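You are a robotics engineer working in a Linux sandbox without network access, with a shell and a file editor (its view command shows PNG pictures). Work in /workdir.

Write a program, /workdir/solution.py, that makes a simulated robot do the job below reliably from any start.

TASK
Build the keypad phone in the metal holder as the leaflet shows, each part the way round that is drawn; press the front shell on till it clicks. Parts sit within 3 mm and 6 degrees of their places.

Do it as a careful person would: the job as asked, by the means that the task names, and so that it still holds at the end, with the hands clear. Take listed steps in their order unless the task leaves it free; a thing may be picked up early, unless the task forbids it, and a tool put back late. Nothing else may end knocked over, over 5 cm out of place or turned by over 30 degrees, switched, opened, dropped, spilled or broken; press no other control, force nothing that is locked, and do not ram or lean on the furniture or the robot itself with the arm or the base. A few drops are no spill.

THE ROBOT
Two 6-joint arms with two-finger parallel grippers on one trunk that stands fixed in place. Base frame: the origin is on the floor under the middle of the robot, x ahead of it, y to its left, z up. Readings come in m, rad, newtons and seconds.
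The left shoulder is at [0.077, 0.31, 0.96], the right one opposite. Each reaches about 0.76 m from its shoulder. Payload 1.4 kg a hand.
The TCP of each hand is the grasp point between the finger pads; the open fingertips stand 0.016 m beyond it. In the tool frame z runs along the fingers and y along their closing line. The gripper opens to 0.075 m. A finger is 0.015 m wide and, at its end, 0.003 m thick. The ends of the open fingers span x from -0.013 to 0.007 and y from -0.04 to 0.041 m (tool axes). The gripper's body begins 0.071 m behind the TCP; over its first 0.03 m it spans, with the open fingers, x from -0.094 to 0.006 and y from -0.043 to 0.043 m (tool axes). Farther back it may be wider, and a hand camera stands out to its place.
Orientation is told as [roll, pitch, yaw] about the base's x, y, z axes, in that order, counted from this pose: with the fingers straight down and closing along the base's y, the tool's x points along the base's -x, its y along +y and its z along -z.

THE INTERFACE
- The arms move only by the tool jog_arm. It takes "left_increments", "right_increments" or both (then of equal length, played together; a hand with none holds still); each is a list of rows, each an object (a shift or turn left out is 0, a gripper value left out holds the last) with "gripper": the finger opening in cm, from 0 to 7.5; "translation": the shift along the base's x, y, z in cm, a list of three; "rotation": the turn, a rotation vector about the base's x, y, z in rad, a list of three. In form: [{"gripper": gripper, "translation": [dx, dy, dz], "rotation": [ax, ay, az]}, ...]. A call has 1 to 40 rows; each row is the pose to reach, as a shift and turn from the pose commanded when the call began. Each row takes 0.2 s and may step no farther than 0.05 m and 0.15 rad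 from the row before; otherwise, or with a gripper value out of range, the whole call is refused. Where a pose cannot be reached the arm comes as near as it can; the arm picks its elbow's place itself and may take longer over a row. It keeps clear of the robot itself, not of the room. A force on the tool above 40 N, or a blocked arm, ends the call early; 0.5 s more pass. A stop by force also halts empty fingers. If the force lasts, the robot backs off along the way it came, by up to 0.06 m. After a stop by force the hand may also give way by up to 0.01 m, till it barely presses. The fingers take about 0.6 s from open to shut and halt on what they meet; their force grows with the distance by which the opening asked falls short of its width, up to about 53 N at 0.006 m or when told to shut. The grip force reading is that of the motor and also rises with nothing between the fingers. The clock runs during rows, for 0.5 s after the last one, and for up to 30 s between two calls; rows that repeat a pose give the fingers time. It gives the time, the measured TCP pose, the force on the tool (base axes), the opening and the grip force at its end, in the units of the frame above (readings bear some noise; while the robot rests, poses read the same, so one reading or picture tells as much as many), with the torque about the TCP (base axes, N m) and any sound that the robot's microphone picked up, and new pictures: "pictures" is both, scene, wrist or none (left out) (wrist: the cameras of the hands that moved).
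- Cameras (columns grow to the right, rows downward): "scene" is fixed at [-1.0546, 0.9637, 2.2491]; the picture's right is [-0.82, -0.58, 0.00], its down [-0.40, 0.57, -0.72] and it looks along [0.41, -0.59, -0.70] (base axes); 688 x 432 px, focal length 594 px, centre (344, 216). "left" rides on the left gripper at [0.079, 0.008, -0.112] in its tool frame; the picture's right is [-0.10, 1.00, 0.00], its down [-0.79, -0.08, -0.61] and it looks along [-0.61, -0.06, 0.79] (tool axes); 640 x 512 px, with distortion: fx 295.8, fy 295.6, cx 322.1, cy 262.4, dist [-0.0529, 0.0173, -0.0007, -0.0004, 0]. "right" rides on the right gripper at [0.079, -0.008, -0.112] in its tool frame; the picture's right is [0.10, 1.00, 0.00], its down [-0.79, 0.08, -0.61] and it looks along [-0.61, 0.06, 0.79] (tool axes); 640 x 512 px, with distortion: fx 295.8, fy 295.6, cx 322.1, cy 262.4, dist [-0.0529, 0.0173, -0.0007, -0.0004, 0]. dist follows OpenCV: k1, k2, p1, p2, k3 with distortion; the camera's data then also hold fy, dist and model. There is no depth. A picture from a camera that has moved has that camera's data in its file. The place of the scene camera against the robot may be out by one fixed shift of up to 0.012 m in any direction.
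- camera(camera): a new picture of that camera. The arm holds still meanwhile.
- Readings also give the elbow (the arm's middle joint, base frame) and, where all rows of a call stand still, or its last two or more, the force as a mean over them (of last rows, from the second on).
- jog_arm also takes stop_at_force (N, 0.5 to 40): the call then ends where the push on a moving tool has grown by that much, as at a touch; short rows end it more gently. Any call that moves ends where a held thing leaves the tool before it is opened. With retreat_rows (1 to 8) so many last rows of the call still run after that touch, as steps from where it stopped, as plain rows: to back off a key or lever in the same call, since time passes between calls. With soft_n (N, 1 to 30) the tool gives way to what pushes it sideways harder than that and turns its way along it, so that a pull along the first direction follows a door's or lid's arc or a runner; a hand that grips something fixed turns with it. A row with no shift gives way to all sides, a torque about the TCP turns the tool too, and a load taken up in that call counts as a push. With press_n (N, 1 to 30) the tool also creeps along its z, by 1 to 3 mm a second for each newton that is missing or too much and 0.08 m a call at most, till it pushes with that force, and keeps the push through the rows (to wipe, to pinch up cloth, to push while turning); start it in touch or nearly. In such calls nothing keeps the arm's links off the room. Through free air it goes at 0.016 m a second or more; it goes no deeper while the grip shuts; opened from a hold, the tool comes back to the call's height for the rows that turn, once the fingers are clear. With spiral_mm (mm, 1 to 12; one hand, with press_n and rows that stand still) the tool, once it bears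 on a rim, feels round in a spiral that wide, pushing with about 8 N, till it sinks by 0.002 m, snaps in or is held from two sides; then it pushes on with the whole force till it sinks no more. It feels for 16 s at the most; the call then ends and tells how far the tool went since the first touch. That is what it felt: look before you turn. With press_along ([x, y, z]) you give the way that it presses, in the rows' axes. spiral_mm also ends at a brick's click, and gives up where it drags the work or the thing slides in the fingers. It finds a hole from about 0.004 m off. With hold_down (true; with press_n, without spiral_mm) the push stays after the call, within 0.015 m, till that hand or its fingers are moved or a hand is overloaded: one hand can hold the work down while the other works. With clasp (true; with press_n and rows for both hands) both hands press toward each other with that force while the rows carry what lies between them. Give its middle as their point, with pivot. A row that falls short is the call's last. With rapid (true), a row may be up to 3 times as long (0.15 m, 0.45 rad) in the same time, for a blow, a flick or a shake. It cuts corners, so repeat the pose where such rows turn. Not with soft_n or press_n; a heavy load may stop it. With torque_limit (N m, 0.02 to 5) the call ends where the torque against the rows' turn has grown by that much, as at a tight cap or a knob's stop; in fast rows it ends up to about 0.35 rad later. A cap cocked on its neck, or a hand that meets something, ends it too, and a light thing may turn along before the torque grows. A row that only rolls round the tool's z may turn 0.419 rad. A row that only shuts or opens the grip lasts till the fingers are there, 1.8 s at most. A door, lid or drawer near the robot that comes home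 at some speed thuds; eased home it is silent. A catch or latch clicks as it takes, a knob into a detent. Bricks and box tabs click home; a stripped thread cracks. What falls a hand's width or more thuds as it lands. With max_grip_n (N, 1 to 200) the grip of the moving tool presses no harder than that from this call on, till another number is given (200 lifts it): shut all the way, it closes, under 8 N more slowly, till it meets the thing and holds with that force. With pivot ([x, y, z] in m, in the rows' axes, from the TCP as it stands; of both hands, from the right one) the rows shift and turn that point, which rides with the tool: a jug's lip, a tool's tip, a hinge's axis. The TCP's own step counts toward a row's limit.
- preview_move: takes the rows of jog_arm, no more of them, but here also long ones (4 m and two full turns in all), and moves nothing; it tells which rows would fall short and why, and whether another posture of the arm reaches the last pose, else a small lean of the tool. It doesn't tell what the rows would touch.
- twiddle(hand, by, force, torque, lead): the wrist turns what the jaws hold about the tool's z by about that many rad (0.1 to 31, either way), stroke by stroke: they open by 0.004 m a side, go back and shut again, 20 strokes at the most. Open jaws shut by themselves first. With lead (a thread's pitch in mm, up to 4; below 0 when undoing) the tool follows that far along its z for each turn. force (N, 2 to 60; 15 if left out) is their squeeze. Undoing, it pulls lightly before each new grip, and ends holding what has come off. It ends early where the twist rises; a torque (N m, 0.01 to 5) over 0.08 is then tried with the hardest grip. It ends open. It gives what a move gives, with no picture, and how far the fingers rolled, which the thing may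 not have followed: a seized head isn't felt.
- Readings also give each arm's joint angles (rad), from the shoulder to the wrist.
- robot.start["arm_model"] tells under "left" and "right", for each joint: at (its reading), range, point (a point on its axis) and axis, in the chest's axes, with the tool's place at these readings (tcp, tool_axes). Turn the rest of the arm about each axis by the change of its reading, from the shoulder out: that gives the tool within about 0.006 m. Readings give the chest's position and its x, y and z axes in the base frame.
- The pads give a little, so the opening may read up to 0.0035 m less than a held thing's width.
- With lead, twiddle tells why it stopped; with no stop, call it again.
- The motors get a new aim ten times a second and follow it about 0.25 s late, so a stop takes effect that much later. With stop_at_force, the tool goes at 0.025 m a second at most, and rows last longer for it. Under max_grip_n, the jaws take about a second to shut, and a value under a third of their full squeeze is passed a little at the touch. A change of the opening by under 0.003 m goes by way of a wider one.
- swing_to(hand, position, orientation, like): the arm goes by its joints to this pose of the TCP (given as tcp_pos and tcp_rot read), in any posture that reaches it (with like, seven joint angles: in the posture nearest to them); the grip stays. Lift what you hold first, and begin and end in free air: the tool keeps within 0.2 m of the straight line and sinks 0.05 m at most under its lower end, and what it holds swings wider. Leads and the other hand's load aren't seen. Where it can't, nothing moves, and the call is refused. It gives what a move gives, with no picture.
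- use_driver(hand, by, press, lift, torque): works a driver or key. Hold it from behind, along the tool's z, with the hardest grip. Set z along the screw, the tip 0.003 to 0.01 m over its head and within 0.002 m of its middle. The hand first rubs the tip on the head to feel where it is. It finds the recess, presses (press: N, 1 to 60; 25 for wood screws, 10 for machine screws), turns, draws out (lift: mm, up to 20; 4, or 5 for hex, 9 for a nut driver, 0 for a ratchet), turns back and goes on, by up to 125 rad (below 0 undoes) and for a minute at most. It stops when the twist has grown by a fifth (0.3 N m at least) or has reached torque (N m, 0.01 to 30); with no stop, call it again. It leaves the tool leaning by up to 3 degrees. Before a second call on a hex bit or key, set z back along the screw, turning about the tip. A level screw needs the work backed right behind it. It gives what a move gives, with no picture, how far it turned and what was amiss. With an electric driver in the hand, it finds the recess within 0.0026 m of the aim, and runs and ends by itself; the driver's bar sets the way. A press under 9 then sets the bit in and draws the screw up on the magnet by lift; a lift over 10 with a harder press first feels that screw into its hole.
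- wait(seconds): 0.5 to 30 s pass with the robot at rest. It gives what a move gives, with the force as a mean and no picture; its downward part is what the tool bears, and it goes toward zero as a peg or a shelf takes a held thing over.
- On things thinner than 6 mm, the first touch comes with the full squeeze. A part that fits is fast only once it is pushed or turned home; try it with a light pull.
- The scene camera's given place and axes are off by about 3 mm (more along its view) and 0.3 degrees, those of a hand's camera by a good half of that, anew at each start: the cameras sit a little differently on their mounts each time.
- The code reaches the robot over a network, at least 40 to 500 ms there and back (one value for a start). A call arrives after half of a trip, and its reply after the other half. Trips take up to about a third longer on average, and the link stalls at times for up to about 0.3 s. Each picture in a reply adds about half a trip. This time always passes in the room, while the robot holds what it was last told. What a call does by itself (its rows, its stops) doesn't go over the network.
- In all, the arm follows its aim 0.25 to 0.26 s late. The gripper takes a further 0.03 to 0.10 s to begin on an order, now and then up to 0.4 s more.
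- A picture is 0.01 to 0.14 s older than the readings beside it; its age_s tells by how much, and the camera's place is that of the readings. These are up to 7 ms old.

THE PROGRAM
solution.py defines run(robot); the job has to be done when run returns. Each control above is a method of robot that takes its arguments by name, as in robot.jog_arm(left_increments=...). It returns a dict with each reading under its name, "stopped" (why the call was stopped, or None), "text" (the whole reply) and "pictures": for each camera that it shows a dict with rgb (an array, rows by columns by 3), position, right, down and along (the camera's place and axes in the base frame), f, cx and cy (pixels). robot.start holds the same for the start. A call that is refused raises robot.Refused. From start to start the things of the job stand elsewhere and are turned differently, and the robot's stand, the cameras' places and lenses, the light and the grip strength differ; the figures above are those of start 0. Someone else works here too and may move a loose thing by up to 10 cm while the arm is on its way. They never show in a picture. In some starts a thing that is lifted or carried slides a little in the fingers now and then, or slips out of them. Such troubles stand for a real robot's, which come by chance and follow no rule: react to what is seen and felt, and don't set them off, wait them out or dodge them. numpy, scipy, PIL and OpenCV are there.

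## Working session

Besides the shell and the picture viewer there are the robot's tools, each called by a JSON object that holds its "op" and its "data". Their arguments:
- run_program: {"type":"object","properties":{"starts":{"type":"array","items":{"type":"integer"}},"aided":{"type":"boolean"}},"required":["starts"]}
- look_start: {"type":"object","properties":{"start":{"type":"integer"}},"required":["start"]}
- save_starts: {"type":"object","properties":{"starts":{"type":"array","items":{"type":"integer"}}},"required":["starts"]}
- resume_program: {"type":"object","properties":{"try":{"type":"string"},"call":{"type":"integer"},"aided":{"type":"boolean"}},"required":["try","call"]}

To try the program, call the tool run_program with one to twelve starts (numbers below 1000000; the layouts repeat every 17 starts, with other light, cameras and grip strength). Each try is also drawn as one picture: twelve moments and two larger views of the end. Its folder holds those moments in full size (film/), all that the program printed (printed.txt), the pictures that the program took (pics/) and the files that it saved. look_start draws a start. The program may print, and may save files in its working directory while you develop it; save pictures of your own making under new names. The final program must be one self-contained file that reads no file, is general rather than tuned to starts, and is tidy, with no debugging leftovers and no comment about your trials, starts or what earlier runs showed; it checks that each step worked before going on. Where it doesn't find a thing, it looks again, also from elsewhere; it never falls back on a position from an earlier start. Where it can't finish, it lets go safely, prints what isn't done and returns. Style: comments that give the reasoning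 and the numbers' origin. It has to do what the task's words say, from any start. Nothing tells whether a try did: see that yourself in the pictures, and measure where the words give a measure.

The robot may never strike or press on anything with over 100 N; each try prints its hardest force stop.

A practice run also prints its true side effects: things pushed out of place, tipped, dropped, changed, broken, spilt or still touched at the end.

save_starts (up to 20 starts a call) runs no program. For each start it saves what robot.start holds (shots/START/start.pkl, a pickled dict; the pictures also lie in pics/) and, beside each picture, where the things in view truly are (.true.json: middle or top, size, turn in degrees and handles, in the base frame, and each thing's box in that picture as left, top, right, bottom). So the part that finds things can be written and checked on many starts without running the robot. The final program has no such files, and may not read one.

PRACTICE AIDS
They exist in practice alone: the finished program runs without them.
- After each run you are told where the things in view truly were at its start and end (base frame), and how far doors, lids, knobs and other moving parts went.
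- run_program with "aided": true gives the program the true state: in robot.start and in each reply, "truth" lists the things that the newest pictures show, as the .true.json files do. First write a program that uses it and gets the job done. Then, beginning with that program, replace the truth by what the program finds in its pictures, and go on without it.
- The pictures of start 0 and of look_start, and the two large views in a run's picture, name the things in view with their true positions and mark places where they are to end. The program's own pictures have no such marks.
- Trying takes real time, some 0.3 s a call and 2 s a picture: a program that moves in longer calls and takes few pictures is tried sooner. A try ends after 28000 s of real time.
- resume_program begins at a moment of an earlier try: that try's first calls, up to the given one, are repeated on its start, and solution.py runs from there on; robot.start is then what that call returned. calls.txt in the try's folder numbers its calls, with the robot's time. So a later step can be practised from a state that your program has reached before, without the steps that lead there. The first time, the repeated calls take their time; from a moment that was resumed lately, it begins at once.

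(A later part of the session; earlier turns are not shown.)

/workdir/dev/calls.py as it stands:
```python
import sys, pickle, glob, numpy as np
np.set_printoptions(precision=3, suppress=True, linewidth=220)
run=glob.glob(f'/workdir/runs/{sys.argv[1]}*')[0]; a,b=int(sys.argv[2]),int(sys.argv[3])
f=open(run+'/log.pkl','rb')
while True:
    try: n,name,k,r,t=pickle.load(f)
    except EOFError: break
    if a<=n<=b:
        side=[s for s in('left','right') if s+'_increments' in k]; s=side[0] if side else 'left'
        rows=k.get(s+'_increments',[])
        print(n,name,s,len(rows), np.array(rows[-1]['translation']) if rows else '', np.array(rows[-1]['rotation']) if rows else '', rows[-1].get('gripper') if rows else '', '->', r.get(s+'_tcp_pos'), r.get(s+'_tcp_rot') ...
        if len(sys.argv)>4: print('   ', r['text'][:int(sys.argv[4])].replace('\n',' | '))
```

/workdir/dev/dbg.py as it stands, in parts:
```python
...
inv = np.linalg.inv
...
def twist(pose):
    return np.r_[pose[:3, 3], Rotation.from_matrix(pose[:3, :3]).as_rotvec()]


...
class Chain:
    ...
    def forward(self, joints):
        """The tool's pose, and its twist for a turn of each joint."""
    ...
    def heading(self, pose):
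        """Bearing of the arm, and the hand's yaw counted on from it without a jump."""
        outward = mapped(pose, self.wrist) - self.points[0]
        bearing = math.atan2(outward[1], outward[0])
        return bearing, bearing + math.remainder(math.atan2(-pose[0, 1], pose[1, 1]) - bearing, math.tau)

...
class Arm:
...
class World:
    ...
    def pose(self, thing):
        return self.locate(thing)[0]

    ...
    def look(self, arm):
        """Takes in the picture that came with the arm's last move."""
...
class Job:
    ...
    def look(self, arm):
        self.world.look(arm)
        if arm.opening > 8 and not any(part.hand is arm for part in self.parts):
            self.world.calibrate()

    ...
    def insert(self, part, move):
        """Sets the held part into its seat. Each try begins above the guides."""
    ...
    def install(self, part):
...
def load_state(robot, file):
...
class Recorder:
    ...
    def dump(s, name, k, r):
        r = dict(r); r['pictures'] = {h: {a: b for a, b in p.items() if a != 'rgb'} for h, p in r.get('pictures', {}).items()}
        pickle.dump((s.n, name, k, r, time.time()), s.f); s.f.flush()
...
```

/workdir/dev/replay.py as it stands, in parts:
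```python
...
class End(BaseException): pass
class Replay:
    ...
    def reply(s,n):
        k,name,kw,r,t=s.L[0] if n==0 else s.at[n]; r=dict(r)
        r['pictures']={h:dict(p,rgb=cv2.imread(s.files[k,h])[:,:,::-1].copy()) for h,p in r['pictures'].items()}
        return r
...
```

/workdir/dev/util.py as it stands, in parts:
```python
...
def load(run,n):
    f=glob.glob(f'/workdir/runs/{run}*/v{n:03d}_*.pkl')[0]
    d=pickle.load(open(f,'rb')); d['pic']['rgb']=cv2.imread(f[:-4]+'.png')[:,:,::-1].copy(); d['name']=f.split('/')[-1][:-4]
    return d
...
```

```bash
cd /workdir && for r in 90 92 97; do echo == $r; grep "SEAT\|Trying" runs/037_start$r/notes.txt | cut -d'|' -f1 | cut -c1-150; done; sed -n 292,310p src/d_arm.py; cat src/f_plan.py
```

```text
== 90
[41 118s r] SEAT rear shell [-0.26 -0.32  0.36] 0.54 [0.63 0.22 0.09 0.51] 
[87 236s l] SEAT battery [ 0.22 -0.14  0.3 ] 0.29 [0.17 0.49 0.44 0.12] 
Trying again: the torch has slid in the fingers.
[137 382s r] SEAT torch [ 0.15 -0.21  0.27] 0.29 [0.33 0.12 0.21 0.41] 
[168 466s l] SEAT loudspeaker [-0.23  0.26  0.19] 0.41 [0.11 0.11 0.26 0.26] 
[193 536s l] SEAT motor [ 0.34  0.05 -0.17] 0.35 [-0.13 -0.09 -0.21 -0.26] 
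[221 614s l] SEAT rear camera [ 0.07 -0.24  0.43] 0.28 [0.67 0.46 0.19 0.41] 
[244 682s r] SEAT main board [-0.29  0.05  0.2 ] 0.3 [ 0.52 -0.1  -0.11  0.5 ] 
[267 742s r] SEAT earpiece [ 0.39 -0.23  0.05] 0.47 [ 0.12  0.09 -0.03  0.  ] 
[307 849s r] SEAT display [-0.38  0.01  0.02] 0.39 [-0.17  0.16  0.21 -0.12] 
Trying again: stopped in row 4 (right hand): the held thing left the tool; the commanded pose is now the measured one.
Trying again: the keypad is not where it was.
[343 932s r] SEAT keypad [ 2.12 -2.07  1.28] 2.97 [1.28 1.32 1.28 1.24] 
Trying again: the keypad is not down in its seat.
[373 1000s r] SEAT keypad [-0.19  0.63 -0.61] 0.75 [-0.87 -0.28 -0.35 -0.94] 
[417 1120s l] SEAT front shell [-0.07 -0.29  1.16] 0.36 [1.24 0.91 1.08 1.41] 
== 92
[64 201s l] SEAT rear shell [0.39 0.42 0.1 ] 0.57 [ 0.1 -0.1  0.1  0.3] 
[85 270s l] SEAT battery [ 0.27 -0.06  0.51] 0.41 [0.99 0.43 0.03 0.6 ] 
[110 349s l] SEAT torch [-0.22 -0.26  0.35] 0.38 [0.33 0.14 0.37 0.57] 
[136 430s l] SEAT loudspeaker [-0.16  0.76  0.22] 0.87 [-0.63  0.51  1.06 -0.08] 
[161 505s l] SEAT motor [0.32 0.09 0.17] 0.35 [0.2  0.18 0.13 0.16] 
[186 580s l] SEAT rear camera [0.29 0.02 0.3 ] 0.32 [0.41 0.39 0.2  0.22] 
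[208 644s l] SEAT main board [-0.39  0.06 -0.16] 0.46 [ 0.2  -0.07 -0.52 -0.25] 
Trying again: the earpiece sits too deep in the fingers.
[249 752s l] SEAT earpiece [-0.25 -0.46  0.97] 0.57 [1.12 0.74 0.81 1.2 ] 
[300 914s l] SEAT display [0.54 0.12 0.04] 0.56 [-0.35  0.23  0.43 -0.15] 
[341 1035s l] SEAT keypad [ 0.41  0.4  -0.39] 0.61 [-0.72  0.08 -0.06 -0.85] 
Trying again: the front shell is not where it was.
[394 1198s l] SEAT front shell [-0.04 -0.19 -0.12] 0.4 [ 0.02 -0.43 -0.26  0.19] 
== 97
[41 138s l] SEAT rear shell [ 0.37 -0.29  0.18] 0.51 [ 0.24 -0.29  0.12  0.65] 
Trying again: stopped in row 15 (left hand): the held thing left the tool; the commanded pose is now the measured one.
Trying again: the battery is not where it was.
Trying again: stopped in row 7 (left hand): the held thing left the tool; the commanded pose is now the measured one.
Trying again: the battery is not where it was.
Trying again: the battery has moved.
[123 338s l] SEAT battery [-0.3   0.52  0.59] 0.76 [ 0.43  1.21  0.76 -0.02] 
[153 436s l] SEAT torch [-0.36 -0.32  0.43] 0.66 [0.46 0.03 0.41 0.83] 
[177 508s l] SEAT loudspeaker [ 0.31 -0.98  0.16] 1.2 [ 1.02 -0.14 -0.7   0.46] 
[200 574s l] SEAT motor [0.16 0.16 0.17] 0.24 [0.1  0.28 0.24 0.06] 
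[231 672s l] SEAT rear camera [-0.15 -0.28  0.84] 0.32 [1.37 0.67 0.31 1.01] 
[250 724s l] SEAT main board [0.25 0.01 0.29] 0.29 [ 0.68  0.16 -0.09  0.43] 
[282 823s l] SEAT earpiece [0.02 0.37 0.38] 0.45 [0.16 0.41 0.6  0.35] 
[327 969s l] SEAT display [0.42 0.19 0.06] 0.47 [-0.43  0.55  0.56 -0.43] 
[365 1086s r] SEAT keypad [ 0.13  0.73 -0.31] 0.84 [-0.74  0.05  0.12 -0.67] 
[406 1216s r] SEAT front shell [-0.04 -0.33  0.22] 0.37 [0.43 0.35 0.01 0.1 ] 
            path += self.line(path[-1], raised(glide[0], max(0, TRANSIT - GLIDE / 2 - reading[2, 3])))
        self.follow(path + self.line(path[-1], glide[0]) + glide, opening, look, wobble=1)
        # How far the command was ahead tells the sag: a mean over the last few landings hereabouts.
        self.landings = min(3, 1 + self.landings * math.exp(-norm(way[:, 3]) / 40 - 3 * norm(way[:3, :3])))
        ahead = joints - self.joints(self.reading) - sides * DEAD_BAND
        sag = np.clip(ahead, -0.04, 0.04)
        self.sag += (sag - self.sag) / self.landings
        # More than that is no sag: the robot has shifted its command, as it does at a stop.
        self.command = self.chain.forward(joints - ahead + sag)[0]

    def sink(self, depth):
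        """Goes on straight down after go(), with no joint turning back, and looks."""
        self.follow([raised(self.command, depth * (share - 1)) for share in EASING[1:]], look=True)

    def rub(self, shift):
        """Shifts the command while circling it, which frees a part that sticks on a chamfer."""
        self.follow([flat(*shift * min(1, k / 6)) @ flat(yaw=k) @ flat(2.5 * math.sin(math.pi * k / 16))
                     @ flat(yaw=-k) @ self.command for k in range(1, 17)], look=True)



# --------------------------------------------------------------------------
# Choosing how to move a part.
# --------------------------------------------------------------------------

LEANS = np.arange(0, 41, 5) * DEGREE     # beyond 40 degrees the camera comes too low
PAD = np.array([(x, 0, FINGERTIP[2] - back) for back in np.arange(0, 12, 0.5)
                for x in np.arange(7, -6 - 0.7 * back, -0.5)])
GAPS = (1.6, 2.5, 4.5)                   # the gripper takes no step under 3 mm
BENCH = np.array([[0, 0, 1, -TABLE]])
REGRIP = 4               # cost of laying a part down on the way; a plain move costs about 1


def hand_pose(x, y, z, yaw=0.0, lean=0.0):
    """Fingers down, and leaning so that they point away from the camera's side."""
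    return flat(x, y, z, yaw) @ motion([0, 0, 0, 0, -lean, 0]) @ FINGERS_DOWN


class Grip:
    """A way to hold a part: where the tool is in the part's axes."""

    def __init__(self, quarter, lean, width, top, tip, along):
        self.width, self.lean, self.tip = width, lean, tip
        self.family = quarter, along
        pose = hand_pose(0, 0, 0, 0, lean)
        pose = raised(pose, tip - mapped(pose, PAD)[:, 2].min())
        pad = mapped(pose, PAD)
        # The stretch of the pads that touches the part lies around the point along it.
        self.pose = flat(yaw=quarter * math.pi / 2) @ flat(along - pad[pad[:, 2] < top, 0].mean()) @ pose
        self.is_narrow = width < 10      # then the fingers hide too much of the part to seat it
        # A steep lean gives the camera a grazing view, with glare. Leaning back is
        # only for parts so near that the robot's own trunk would hide them.
        self.cost = 0.06 * abs(lean / DEGREE - 10) + 0.05 * max(0, lean / DEGREE - 20) ** 2
        self.cost += 0.6 * (lean < 0) + 4 * self.is_narrow


class Part(Thing):
    def __init__(self, name, shape, parent, seat, entry, holds, **lying):
        super().__init__(name, shape, **lying)
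        self.parent = parent
        self.seats = [flat(*seat, math.tau * k / shape.turns) for k in range(shape.turns)]
        self.entry = entry           # how high over its seat it must be to pass the guides
        self.home = None             # (mat, pose on it) where it is laid out
        self.rests = []              # (thing, pose on it) where it can wait for a new grip
        self.pad = None              # (part, point on it): a flat top in the phone to set a small part on
        self.checks = 0              # how often it was looked at in its seat
        self.installed = False
        self.grips = []
        # A hold is the fingertips' height over the underside, then for holds off
        # the middle: how far off, and the width and height of what is gripped.
        for rank, (tip, *other) in enumerate(holds):
            for quarter, lean in itertools.product(range(4), [-5 * DEGREE, *LEANS]):
                along, width, top = other or (0, shape.size[1 - quarter % 2], shape.size[2])
                if width < 60 and (quarter % 2 or not other):
                    self.grips.append(Grip(quarter, lean, width, top, tip, along))
                    self.grips[-1].cost += rank


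class Move:
    """Taking a part with a grip to a pose on another thing."""

    def __init__(self, arm, grip, gaps, base, place, seating, cost):
        self.arm, self.grip = arm, grip
        self.gaps = gaps             # between fingers and part, before taking it and after leaving it
        self.base, self.place, self.seating, self.cost = base, place, seating, cost

    def onto(self, base, point):
        """The move that ends, turned the same way, at a point on another part of the phone."""
        return Move(self.arm, self.grip, (GAPS[1], GAPS[1]), base, flat(*point, yaw_of(self.place)), False, self.cost)


class Planner:
    """Finds moves for one part among the things as they lie now."""

    def __init__(self, world, part):
        self.world, self.part = world, part
        self.memo = {}

    def room(self, pose, grip, gap, solids):
        """How far the fingers, opened by the gap, stay from everything beside them."""
        points = np.concatenate([(FINGER_POINTS + [0, grip.width / 2 + out, 0]) * [1, side, 1]
                                 for side in (-1, 1) for out in (0, gap)])
        points = mapped(pose @ grip.pose, points)
        room = 9.0
        for solid in solids:
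            distances = points @ solid[:, :3].T + solid[:, 3]
            # Heights are known better, and a soft arm may brush a top: 0.3 mm do there.
            distances[:, solid[:, 2] > 0.9] *= 5
            room = min(room, distances.max(1).min())
        return room

    def strain(self, arm, tool):
        """The cost of working at a pose, or None if the arm cannot both get there and rise from there."""
        low = arm.chain.inverse(raised(tool, 10))
        high = arm.chain.inverse(raised(tool, 55)) if arm.chain.slack(low) > 0.09 else None
        if arm.chain.slack(high) < 0.09 or high[2] < 0.35:
            return None
        # Near a joint's end the arm is hard to steer; with the elbow under 0.8 rad it wanders by 3 mm.
        return 0.1 / arm.chain.slack(low) + 12 * max(0, 0.95 - low[2])

    def options(self, pose):
        """The cost and the fingers' gap for each arm and grip that can hold the part at a pose."""
        if pose.tobytes() in self.memo:
            return self.memo[pose.tobytes()]
        solids = [BENCH]
        for thing in self.world.neighbours(pose, 110, self.part):
            solids += [solid @ inv(self.world.pose(thing)) for solid in thing.shape.solids]
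        options = self.memo[pose.tobytes()] = {}
        for grip in self.part.grips:
            strains = {arm: cost for arm in self.world.arms if (cost := self.strain(arm, pose @ grip.pose))}
            if strains:
                room, gap = max((min(self.room(pose, grip, gap, solids), gap + 1), gap) for gap in GAPS)
                if room > 0.7:
                    options.update({(arm, grip): (cost + 3 * max(0, 2.2 - room) + 0.3 * (max(GAPS) - gap), gap)
                                    for arm, cost in strains.items()})
        return options

    def moves(self, start, base, places, seating):
        """All moves from a pose to one of these places on a base, the best first."""
        moves = []
        for place in places:
            end = self.world.pose(base) @ place
            taking, leaving = self.options(start), self.options(end)
            turn = abs(yaw_of(inv(start) @ end))
            for arm, grip in filter(leaving.__contains__, taking):
                costs, gaps = zip(taking[arm, grip], leaving[arm, grip])
                if not (seating and grip.is_narrow):
                    moves.append(Move(arm, grip, gaps, base, place, seating, grip.cost + sum(costs) + 0.3 * turn))
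        return sorted(moves, key=lambda move: move.cost)

    def plan(self, start, ask):
        """The next move: into the seat if one grip does it well, or else onto a rest; or None.

        ask(arm, pose) tells whether the hand keeps clear of the robot's body there.
        """
        part, answers = self.part, {}

        def is_clear(arm, grip, pose):
            known = answers.setdefault((arm, grip.family, pose.tobytes()), {})
            if grip.lean not in known:
                # More lean only brings the hand nearer to the trunk.
                known[grip.lean] = (all(clear for lean, clear in known.items() if lean < grip.lean)
                                    and ask(arm, pose @ grip.pose))
            return known[grip.lean]

        def first_clear(moves, start):
            for move in moves:
                stops = [move, move.onto(*part.pad)] if part.pad and move.seating else [move]
                ends = [start] + [self.world.pose(stop.base) @ stop.place for stop in stops]
                if all(self.strain(move.arm, end @ move.grip.pose) and is_clear(move.arm, move.grip, end)
                       for end in ends):
                    return move
            return None

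        best = first_clear(self.moves(start, part.parent, part.seats, True), start)
        limit = best.cost if best else math.inf
        detours = []
        for base, place in part.rests if limit > REGRIP + 2 else ():
            if base.known:
                rest = self.world.pose(base) @ place
                first = self.moves(start, base, [place], False)
                second = first and self.moves(rest, part.parent, part.seats, True)
                if second:
                    detours.append((first[0].cost + second[0].cost + REGRIP, first, second, rest))
        for least, first, second, rest in sorted(detours, key=lambda detour: detour[0]):
            if least < limit:
                first, second = first_clear(first, start), first_clear(second, rest)
                if first and second and first.cost + second.cost + REGRIP < limit:
                    best, limit = first, first.cost + second.cost + REGRIP
        return best
```

```bash
cd /workdir/dev && python - <<'E'
import pickle,numpy as np
s=pickle.load(open('/workdir/shots/0/start.pkl','rb')) if __import__('os').path.exists('/workdir/shots/0/start.pkl') else None
print(s['arm_model']['left']['range'])
E
python calls.py 037_start31 97 103 400 | cut -c1-700; ls /workdir/runs/037_start31 | head -30
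```

```text
[[-2.58309, 3.01942], [-1.53589, 2.05949], [0.0, 0.0], [0.03491, 3.05433], [-1.53589, 1.53589], [0.03491, 3.10669], [-2.05949, 2.05949]]
97 jog_arm left 12 [-0.064  0.092 -0.557] [ 0.002  0.002 -0.001] None -> [0.3741, -0.0084, 0.7773] [0.07, -0.073, -0.021] [0.749, 0.958, 0.0, 1.225, 0.951, 1.672, 0.73] None
    time: 285.9 | left_tcp_pos: [0.3741, -0.0084, 0.7773] | left_tcp_rot: [0.07, -0.073, -0.021] | left_ft_force: [0.1, 0.3, 0.0] | left_wrist_torque: [0.05, 0.02, 0.0] | left_grip_width: 0.0231 | left_finger_force: 12.1 | left_joint angles: [0.749, 0.958, 0.0, 1.225, 0.951, 1.672, 0.73] | left_elbow: [0.233, 0.1392, 1.1119] | right_tcp_pos: [0.2816, -0.4342, 0.9173] | right_tcp_rot: [-0.017, -0.023, -0.019] | right_ft_for
98 jog_arm left 8 [ 0.     0.    -0.763] [-0. -0. -0.] None -> [0.3734, -0.0087, 0.7741] [0.07, -0.073, -0.021] [0.749, 0.962, 0.0, 1.232, 0.939, 1.672, 0.73] None
    time: 288.4 | left_tcp_pos: [0.3734, -0.0087, 0.7741] | left_tcp_rot: [0.07, -0.073, -0.021] | left_ft_force: [-1.9, 1.5, 3.9] | left_wrist_torque: [-0.04, -0.09, 0.01] | left_grip_width: 0.0231 | left_finger_force: 12.6 | left_joint angles: [0.749, 0.962, 0.0, 1.232, 0.939, 1.672, 0.73] | left_elbow: [0.233, 0.1391, 1.1111] | right_tcp_pos: [0.2816, -0.4342, 0.9173] | right_tcp_rot: [-0.017, -0.023, -0.019] | right_ft
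99 jog_arm left 2 [0.103 0.03  0.447] [-0.001 -0.003  0.   ] None -> [0.3734, -0.0092, 0.7745] [0.07, -0.077, -0.023] [0.75, 0.96, 0.0, 1.236, 0.935, 1.674, 0.73] None
    time: 289.7 | left_tcp_pos: [0.3734, -0.0092, 0.7745] | left_tcp_rot: [0.07, -0.077, -0.023] | left_ft_force: [4.4, -3.3, 0.9] | left_wrist_torque: [-0.06, -0.01, -0.01] | left_grip_width: 0.0231 | left_finger_force: 13.0 | left_joint angles: [0.75, 0.96, 0.0, 1.236, 0.935, 1.674, 0.73] | left_elbow: [0.233, 0.139, 1.1119] | right_tcp_pos: [0.2816, -0.4342, 0.9173] | right_tcp_rot: [-0.017, -0.023, -0.019] | right_ft_f
100 jog_arm left 2 [0. 0. 0.] [ 0. -0.  0.] 3.2599999999999993 -> [0.3733, -0.0088, 0.7738] [0.068, -0.072, -0.021] [0.749, 0.962, 0.0, 1.234, 0.937, 1.669, 0.73] None
    time: 290.7 | left_tcp_pos: [0.3733, -0.0088, 0.7738] | left_tcp_rot: [0.068, -0.072, -0.021] | left_ft_force: [0.2, 1.2, -0.2] | left_mean force: [-0.24, 0.31, 0.27] | left_wrist_torque: [0.02, 0.0, 0.01] | left_grip_width: 0.0322 | left_finger_force: 0.1 | left_joint angles: [0.749, 0.962, 0.0, 1.234, 0.937, 1.669, 0.73] | left_elbow: [0.233, 0.1391, 1.1111] | right_tcp_pos: [0.2816, -0.4342, 0.9173] | right_tcp_rot:
101 jog_arm left 5 [ 0.155 -0.06   3.27 ] [-0.007 -0.006  0.   ] None -> [0.3731, -0.0087, 0.8004] [0.066, -0.072, -0.021] [0.749, 0.92, 0.0, 1.199, 1.014, 1.669, 0.73] None
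    time: 292.3 | left_tcp_pos: [0.3731, -0.0087, 0.8004] | left_tcp_rot: [0.066, -0.072, -0.021] | left_ft_force: [2.5, -1.7, -0.5] | left_wrist_torque: [-0.03, -0.06, -0.04] | left_grip_width: 0.0322 | left_finger_force: 0.2 | left_joint angles: [0.749, 0.92, 0.0, 1.199, 1.014, 1.669, 0.73] | left_elbow: [0.2289, 0.143, 1.1201] | right_tcp_pos: [0.2816, -0.4342, 0.9173] | right_tcp_rot: [-0.017, -0.023, -0.019] | right_f
102 jog_arm left 5 [-0.048  0.036  2.658] [-0.002  0.    -0.   ] None -> [0.3721, -0.0064, 0.8261] [0.068, -0.07, -0.021] [0.747, 0.878, 0.0, 1.173, 1.082, 1.669, 0.728] None
    time: 294.2 | left_tcp_pos: [0.3721, -0.0064, 0.8261] | left_tcp_rot: [0.068, -0.07, -0.021] | left_ft_force: [0.2, 0.2, -1.5] | left_wrist_torque: [-0.01, -0.07, 0.02] | left_grip_width: 0.0322 | left_finger_force: 0.0 | left_joint angles: [0.747, 0.878, 0.0, 1.173, 1.082, 1.669, 0.728] | left_elbow: [0.2238, 0.149, 1.1291] | right_tcp_pos: [0.2816, -0.4342, 0.9173] | right_tcp_rot: [-0.017, -0.023, -0.019] | right_ft
103 jog_arm left 29 [-10.556  42.498   8.661] [-0.091  0.184  0.01 ] None -> [0.2672, 0.4173, 0.92] [-0.033, 0.101, -0.012] [-0.428, 0.148, 0.0, 1.93, 1.169, 1.585, -0.436] None
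    time: 301.0 | left_tcp_pos: [0.2672, 0.4173, 0.92] | left_tcp_rot: [-0.033, 0.101, -0.012] | left_ft_force: [0.2, -0.2, 0.3] | left_wrist_torque: [0.04, 0.03, -0.06] | left_grip_width: 0.0322 | left_finger_force: 0.1 | left_joint angles: [-0.428, 0.148, 0.0, 1.93, 1.169, 1.585, -0.436] | left_elbow: [0.1141, 0.3239, 1.221] | right_tcp_pos: [0.2816, -0.4342, 0.9173] | right_tcp_rot: [-0.017, -0.023, -0.019] | right_ft_f
calls.txt
col.pkl
cp_battery.pkl
cp_loudspeaker.pkl
cp_rear_shell.pkl
cp_torch.pkl
film
film.png
log.pkl
notes.txt
pics
printed.txt
solution.py
```

```bash
cd /workdir/dev && cat replay.py; cat addon.py
```

```text
import pickle, glob, json, sys, time, cv2, numpy as np
sys.path.insert(0,'/workdir/dev')
np.set_printoptions(precision=2,suppress=True,linewidth=190)
def read_log(run):
    d=glob.glob(f'/workdir/runs/{run}')[0]; L=[]
    with open(d+'/log.pkl','rb') as f:
        while True:
            try: L.append(pickle.load(f))
            except EOFError: break
    return d,L
class End(BaseException): pass
class Replay:
    class Refused(Exception): pass
    def __init__(s,run):
        s.d,s.L=read_log(run); s.n=0; s.files={}
        for h in('left','right','scene'):
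            F=sorted(glob.glob(f'{s.d}/pics/*_{h}.png'),key=lambda f:int(f.split('/')[-1].split('_')[0]))
            for l,f in zip([l for l in s.L if h in l[3]['pictures']],F): s.files[l[0],h]=f
        s.at={l[0]:l for l in s.L}; s.start=s.reply(0)
    def index(s): pass
    def reply(s,n):
        k,name,kw,r,t=s.L[0] if n==0 else s.at[n]; r=dict(r)
        r['pictures']={h:dict(p,rgb=cv2.imread(s.files[k,h])[:,:,::-1].copy()) for h,p in r['pictures'].items()}
        return r
    def __getattr__(s,name):
        if name.startswith('_'): raise AttributeError(name)
        def call(**k):
            s.n+=1
            if name=='preview_move' and s.n in s.at and s.at[s.n][1]!=name:
                s.n-=1; return {'text':'every row is in reach'}
            while name!='preview_move' and s.n in s.at and s.at[s.n][1]=='preview_move': s.n+=1
            if s.n not in s.at: raise End('log ends')
            kk=s.at[s.n][2]
            if s.at[s.n][1]!=name or set(kk)!=set(k): raise End(f'diverged at {s.n}: {set(kk)} vs {set(k)}')
            return s.reply(s.n)
        return call
NAMES={'rear shell':'rear shell','small battery':'battery','loudspeaker':'loudspeaker','rear camera':'rear camera','vibration motor':'motor','torch module':'torch','main board':'main board','display module':'display','earpiece':'earpiece','keypad':'keypad','front shell':'front shell'}
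def truth(start):
    T={}
    for f in glob.glob(f'/workdir/shots/{start%17}/pics/*.true.json'):
        for t in json.load(open(f))['things']:
            if t['name'] in NAMES: T[NAMES[t['name']]]=t
    return T
def overlay(world,scale=2,things=None):
    from dbg import mapped,inv
    pic=world.picture; im=cv2.resize(pic.rgb.astype(np.uint8),None,fx=scale,fy=scale,interpolation=cv2.INTER_CUBIC)
    cam=inv(world.arm.camera()[0])
    for t in things or world.things:
        if not t.known: continue
        pose=cam@world.pose(t); shown=world.visibility(t,pose)(pose)
        if not len(shown): continue
        for i,p in zip(shown,pic.project(mapped(pose,t.shape.points[shown]))):
            c=(255,255,0) if t.fit is None else (0,255,0) if i in t.fit.found else (255,0,255)
            u=np.round((p+.5)*scale-.5).astype(int); im[u[1],u[0]]=c
            if scale>1: im[u[1]:u[1]+2,u[0]:u[0]+2]=c
    return im
def save(f,im): cv2.imwrite(f,np.ascontiguousarray(im[:,:,::-1]))
def tile(ims,c):
    h=max(i.shape[0] for i in ims); w=max(i.shape[1] for i in ims); r=(len(ims)+c-1)//c
    M=np.zeros((h*r,w*c,3),np.uint8)
    for k,i in enumerate(ims): M[(k//c)*h:(k//c)*h+i.shape[0],(k%c)*w:(k%c)*w+i.shape[1]]=i
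    return M

def collected(run):
    import os
    d=glob.glob(f'/workdir/runs/{run}')[0]
    if not os.path.exists(d+'/col.pkl'): return pickle.load(open(f'/tmp/col_{run}.pkl','rb'))
    r=Replay(run); L=[]
    with open(d+'/col.pkl','rb') as f:
        while True:
            try: o=pickle.load(f)
            except EOFError: break
            o['file']=r.files[o['n'],o['side']]; L.append(o)
    return L


# ---- development only ----
import pickle, sys, time, traceback, glob, os
RESUME = None
LIMIT = 6
def checkpoint(job, name):
    w = job.world
    if not isinstance(job.robot, Recorder): return
    start = dict(job.robot.start); start['pictures'] = {h: {a: b for a, b in p.items() if a != 'rgb'} for h, p in start['pictures'].items()}
    state = dict(start=start, n=job.robot.n, cov=w.kalman.covariance, values=[e.value for e in w.kalman.estimates], busy=[a.side for a in job.busy], arm=w.arm.side,
                 things={t.name: (t.known, getattr(t, 'installed', False)) for t in w.things},
                 arms=[{k: getattr(a, k) for k in ('reading', 'opening', 'command', 'sag', 'effects', 'landings')} for a in w.arms], time=w.arm.reply['time'])
    pickle.dump(state, open(f'cp_{name.replace(" ", "_")}.pkl', 'wb'))
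    print(f'CP {name} call {job.robot.n}')
def load_state(robot, file):
    s = pickle.load(open(file, 'rb')); now = robot.__dict__.get('now', robot.start); robot.start = s['start']; job = Job(robot); w = job.world
    w.kalman.covariance = s['cov']
    for e, v in zip(w.kalman.estimates, s['values']): e.value = v
    for t in w.things: t.known, t.installed = s['things'][t.name]
    for a, d in zip(w.arms, s['arms']): a.__dict__.update(d); a.reply = dict(a.reply, time=s['time'])
    job.busy = [a for a in w.arms if a.side in s['busy']]; w.arm = [a for a in w.arms if a.side == s['arm']][0]; robot.n = s['n']
    if 'time' in now: print('resumed', now['time'], s['time'], (w.arm.read(now) - w.arm.reading)[:3, 3].round(2))
    return job
def restore(job):
    return load_state(job.robot, RESUME) if RESUME else job
class Recorder:
    def __init__(s, robot):
        s.robot = robot; s.start = robot.start; s.Refused = robot.Refused; s.n = 0; s.f = open('log.pkl', 'wb'); s.dump('start', {}, robot.start)
    def dump(s, name, k, r):
        r = dict(r); r['pictures'] = {h: {a: b for a, b in p.items() if a != 'rgb'} for h, p in r.get('pictures', {}).items()}
        pickle.dump((s.n, name, k, r, time.time()), s.f); s.f.flush()
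    def __getattr__(s, name):
        def call(**k):
            r = getattr(s.robot, name)(**k); s.n += 1; s.dump(name, k, r); return r
        return call
_look = World.look
def _collect(w, arm):
    _look(w, arm)
    if isinstance(arm.robot, Recorder):
        with open('col.pkl', 'ab') as f:
            pickle.dump(dict(n=arm.robot.n, side=arm.side, data={k: v for k, v in arm.reply['pictures'][arm.side].items() if k != 'rgb'}, cam=arm.camera()[0], mount=arm.mount.value, opening=arm.opening,
                things={t.name: (w.pose(t), t.hand is not None, getattr(t, 'installed', False), t.fit.share if t.fit else 0) for t in w.things if t.known}), f)
World.look = _collect
_run = run
def run(robot):
    t = time.time(); out = sys.stdout
    rec = Recorder(robot)
    if RESUME: rec.now, rec.start = rec.start, pickle.load(open(RESUME, 'rb'))['start']
    class Tee:
        def __init__(s): s.f = open('notes.txt', 'w'); s.skip = False
        def write(s, text):
            s.f.write(text); s.f.flush()
            if (text.startswith('[') and text.endswith(('l]', 'r]'))) or text.startswith('CP '): s.skip = True
            if not s.skip: out.write(text)
            if text.endswith('\n'): s.skip = False
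        def flush(s): pass
    sys.stdout = Tee()
    try: _run(rec)
    except Exception: print(traceback.format_exc()[-700:])
    finally: sys.stdout = out
    print('real seconds', round(time.time() - t))
```

```bash
cd /workdir/dev && cat > /tmp/t1.py <<'E'
import sys,traceback; sys.path.insert(0,'/workdir/dev')
from replay import *
import dbg as D
r=Replay('037_start31')
job=D.load_state(r,'/workdir/runs/037_start31/cp_loudspeaker.pkl')
job.note=lambda *a:None
w=job.world; w.arm.reply=r.reply(82); w.look(w.arm)
o=D.Arm.joints
def j(s,pose):
    try: return o(s,pose)
    except D.Stopped:
        traceback.print_stack(limit=7); print(pose, s.chain.heading(pose)); pickle.dump(pose,open('/tmp/pose.pkl','wb')); raise End()
D.Arm.joints=j
try: job.install(job.parts[3])
except End as e: print('end',e,r.n)
E
python /tmp/t1.py 2>&1 | tail -30
```

```text
  File "/workdir/dev/dbg.py", line 1461, in view
    arm, goal = self.reach(point, (ahead, 0, distance), arm)
  File "/workdir/dev/dbg.py", line 1455, in reach
    if arm.chain.slack(joints) > 0.1 and joints[2] > 0.6 and self.is_clear(arm, goal):
  File "/workdir/dev/dbg.py", line 1427, in is_clear
    return arm.is_clear(goal)
  File "/workdir/dev/dbg.py", line 810, in is_clear
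    reading = self.reading_for(goal)
  File "/workdir/dev/dbg.py", line 801, in reading_for
    error = self.error_effects(pose) @ self.errors.value + self.memory(pose) * self.warp.value
  File "/workdir/dev/dbg.py", line 778, in error_effects
    rates = self.chain.forward(self.joints(pose))[1]
  File "/tmp/t1.py", line 12, in j
    traceback.print_stack(limit=7); print(pose, s.chain.heading(pose)); pickle.dump(pose,open('/tmp/pose.pkl','wb')); raise End()
resumed 0.0 242.4 [-144.2  455.   153.1]
[[ -0.88   0.47  -0.03 406.1 ]
 [  0.46   0.88   0.09 -22.2 ]
 [  0.07   0.07  -1.   797.48]
 [  0.     0.     0.     1.  ]] (-0.7473454138005429, -0.48753200595551927)
end  101
```

```bash
cd /workdir/dev && cat >> /tmp/t1.py <<'E'
from dbg import *
c=w.arm.chain; pose=pickle.load(open('/tmp/pose.pkl','rb'))
bearing,yaw=c.heading(pose)
joints = np.array([c.mirror * bearing, 0.6, 1.4, 0.9, 1.57, c.mirror * (bearing - yaw)])
np.set_printoptions(precision=5,suppress=True)
for _ in range(16):
    reached, rates = c.forward(joints); error = twist(inv(reached) @ pose); print(joints,error)
    step = np.linalg.solve(rates.T @ rates + 1e-7 * np.eye(6), rates.T @ error)
    joints += step * min(1, 0.5 / np.abs(step).max())
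print(pose[:3,:3]@pose[:3,:3].T-np.eye(3))
for t in w.things: print(t.name, np.abs(t.estimate.value[:3,:3]@t.estimate.value[:3,:3].T-np.eye(3)).max())
E
python /tmp/t1.py 2>&1 | tail -36; cat ../src/a_geometry.py
```

```text
 [  0.07   0.07  -1.   797.48]
 [  0.     0.     0.     1.  ]] (-0.7473454138005429, -0.48753200595551927)
end  101
[0.74735 0.6     1.4     0.9     1.57    0.25981] [-19.46366   5.54883  96.45507  -0.12963   0.30174   0.00312]
[0.74275 1.1     0.90752 1.18904 1.61252 0.25225] [-25.17535  -5.48609  -6.31023  -0.01234   0.02599  -0.00609]
[0.74255 1.29224 0.51874 1.41384 1.618   0.2593 ] [-8.86263 -2.26055 -1.96333  0.00009  0.00005 -0.00008]
[0.74252 1.42008 0.25749 1.54726 1.6179  0.25935] [-4.14128 -1.05192 -0.96104 -0.       0.       0.     ]
[ 0.74252  1.66438 -0.24251  1.80296  1.6179   0.25935] [-18.23623  -4.62538  -4.35209  -0.        0.00001   0.     ]
[0.74252 1.51148 0.07072 1.64265 1.6179  0.25935] [-5.85642 -1.48324 -1.4408  -0.       0.       0.     ]
[0.74252 1.37239 0.35521 1.49724 1.6179  0.25935] [-4.92443 -1.24912 -1.17201 -0.       0.       0.     ]
[0.74252 1.54407 0.00377 1.677   1.6179  0.25935] [-7.52025 -1.90819 -1.77725 -0.       0.       0.     ]
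[0.74252 1.41627 0.26542 1.54315 1.6179  0.25935] [-4.15533 -1.05363 -0.99738 -0.       0.       0.     ]
[ 0.74252  1.66055 -0.23458  1.79886  1.6179   0.25935] [-17.77481  -4.50718  -4.26221  -0.        0.00001   0.     ]
[0.74252 1.509   0.07578 1.64006 1.6179  0.25935] [-5.75409 -1.45742 -1.4137  -0.       0.       0.     ]
[0.74252 1.36815 0.36388 1.4928  1.6179  0.25935] [-5.0506  -1.28116 -1.20131 -0.       0.       0.     ]
[0.74252 1.53191 0.02866 1.66427 1.6179  0.25935] [-6.84277 -1.7364  -1.61476 -0.       0.       0.     ]
[0.74252 1.402   0.29463 1.52821 1.6179  0.25935] [-4.29772 -1.08987 -1.0287  -0.       0.       0.     ]
[ 0.74252  1.64627 -0.20537  1.78394  1.6179   0.25935] [-16.15562  -4.09717  -3.8622   -0.        0.        0.     ]
[0.74252 1.49969 0.09481 1.63034 1.6179  0.25935] [-5.39662 -1.36704 -1.32246 -0.       0.       0.     ]
[[ 0.  0.  0.]
 [ 0.  0. -0.]
 [ 0. -0.  0.]]
holder 4.6629367034256575e-15
front shell 1.1435297153639112e-14
rear shell 4.218847493575595e-15
main board 1.0547118733938987e-14
left mat 7.105427357601002e-15
right mat 1.5210055437364645e-14
battery 4.218847493575595e-15
keypad 1.4099832412739488e-14
display 8.326672684688674e-15
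loudspeaker 7.327471962526033e-15
torch 1.1102230246251565e-14
motor 4.6629367034256575e-15
rear camera 5.329070518200751e-15
earpiece 7.105427357601002e-15
"""Assemble the keypad phone in its holder.

The arms are read to a few millimetres and degrees, but the pockets leave 0.3 mm
of play and about 1 mm of chamfer. So every part is steered by sight: edge models
of all things are fitted to the hand cameras' pictures, one Kalman filter holds
the things' poses together with the arms' errors, and each approach is repeated
until the picture shows that it is right. Lengths are in mm, angles in rad.
"""
import contextlib
import functools
import itertools
import math

import cv2
import numpy as np
from scipy.spatial import ConvexHull
from scipy.spatial.transform import Rotation

inv = np.linalg.inv
norm = np.linalg.norm
DEGREE = math.pi / 180


class Failure(Exception):
    """A step could not be done."""


# --------------------------------------------------------------------------
# Poses are 4 x 4 matrices. A small change of one is a twist (shift, turn) in
# its own axes.
# --------------------------------------------------------------------------

def motion(change):
    pose = np.eye(4)
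    pose[:3, :3] = cv2.Rodrigues(np.array(change[3:], float))[0]
    pose[:3, 3] = change[:3]
    return pose


def twist(pose):
    return np.r_[pose[:3, 3], Rotation.from_matrix(pose[:3, :3]).as_rotvec()]


def flat(x=0.0, y=0.0, z=0.0, yaw=0.0):
    return motion([x, y, z, 0, 0, yaw])


def yaw_of(pose):
    return math.atan2(pose[1, 0], pose[0, 0])


def tilt_of(pose):
    return math.acos(min(1.0, pose[2, 2]))


def levelled(pose):
    return flat(*pose[:3, 3], yaw_of(pose))


def raised(pose, height):
    return flat(z=height) @ pose


def mapped(pose, points):
    return points @ pose[:3, :3].T + pose[:3, 3]


def adjoint(pose):
    """Takes twists from the axes of the pose into the axes it is given in."""
    turn = pose[:3, :3]
    return np.block([[turn, np.cross(pose[:3, 3], turn.T).T], [np.zeros((3, 3)), turn]])


def spread(across, up, tilt, yaw):
    """Covariance of a pose from standard deviations in mm and degrees."""
    return np.diag(np.r_[across, across, up, np.array([tilt, tilt, yaw]) * DEGREE] ** 2)


def rectangle(x, y, width, length, radius=0.0):
    """Outline with rounded corners, anticlockwise from the lower right."""
    points = []
    for k, (sx, sy) in enumerate(((1, -1), (1, 1), (-1, 1), (-1, -1))):
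        for angle in (np.linspace(0, 90, 5 if radius else 1) + 90 * (k - 1)) * DEGREE:
            points.append((x + sx * (width / 2 - radius) + radius * math.cos(angle),
                           y + sy * (length / 2 - radius) + radius * math.sin(angle)))
    return np.array(points)


def circle(x, y, radius, sides):
    """Polygon whose sides touch the circle."""
    angles = np.arange(sides) * 2 * math.pi / sides
    return [x, y] + radius / math.cos(math.pi / sides) * np.c_[np.cos(angles), np.sin(angles)]


def convex(points):
    """A convex solid, as rows (normal, offset) that are negative inside."""
    return np.unique(ConvexHull(points).equations.round(6), axis=0)


def prism(outline, bottom, top):
    return convex([(*point, z) for point in outline for z in (bottom, top)])


def hidden(solids, eye, points, margin):
    """Which points lie behind one of the solids, grown by the margin."""
    result = np.zeros(len(points), bool)
    for solid in solids:
        closing = (points - eye) @ solid[:, :3].T
        closing[closing == 0] = 1e-9
        crossing = (margin - solid[:, 3] - solid[:, :3] @ eye) / closing
        enters = np.where(closing < 0, crossing, 0).max(1)
        leaves = np.where(closing > 0, crossing, 1).min(1)
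        result |= enters < np.minimum(leaves, 1)
    return result
```

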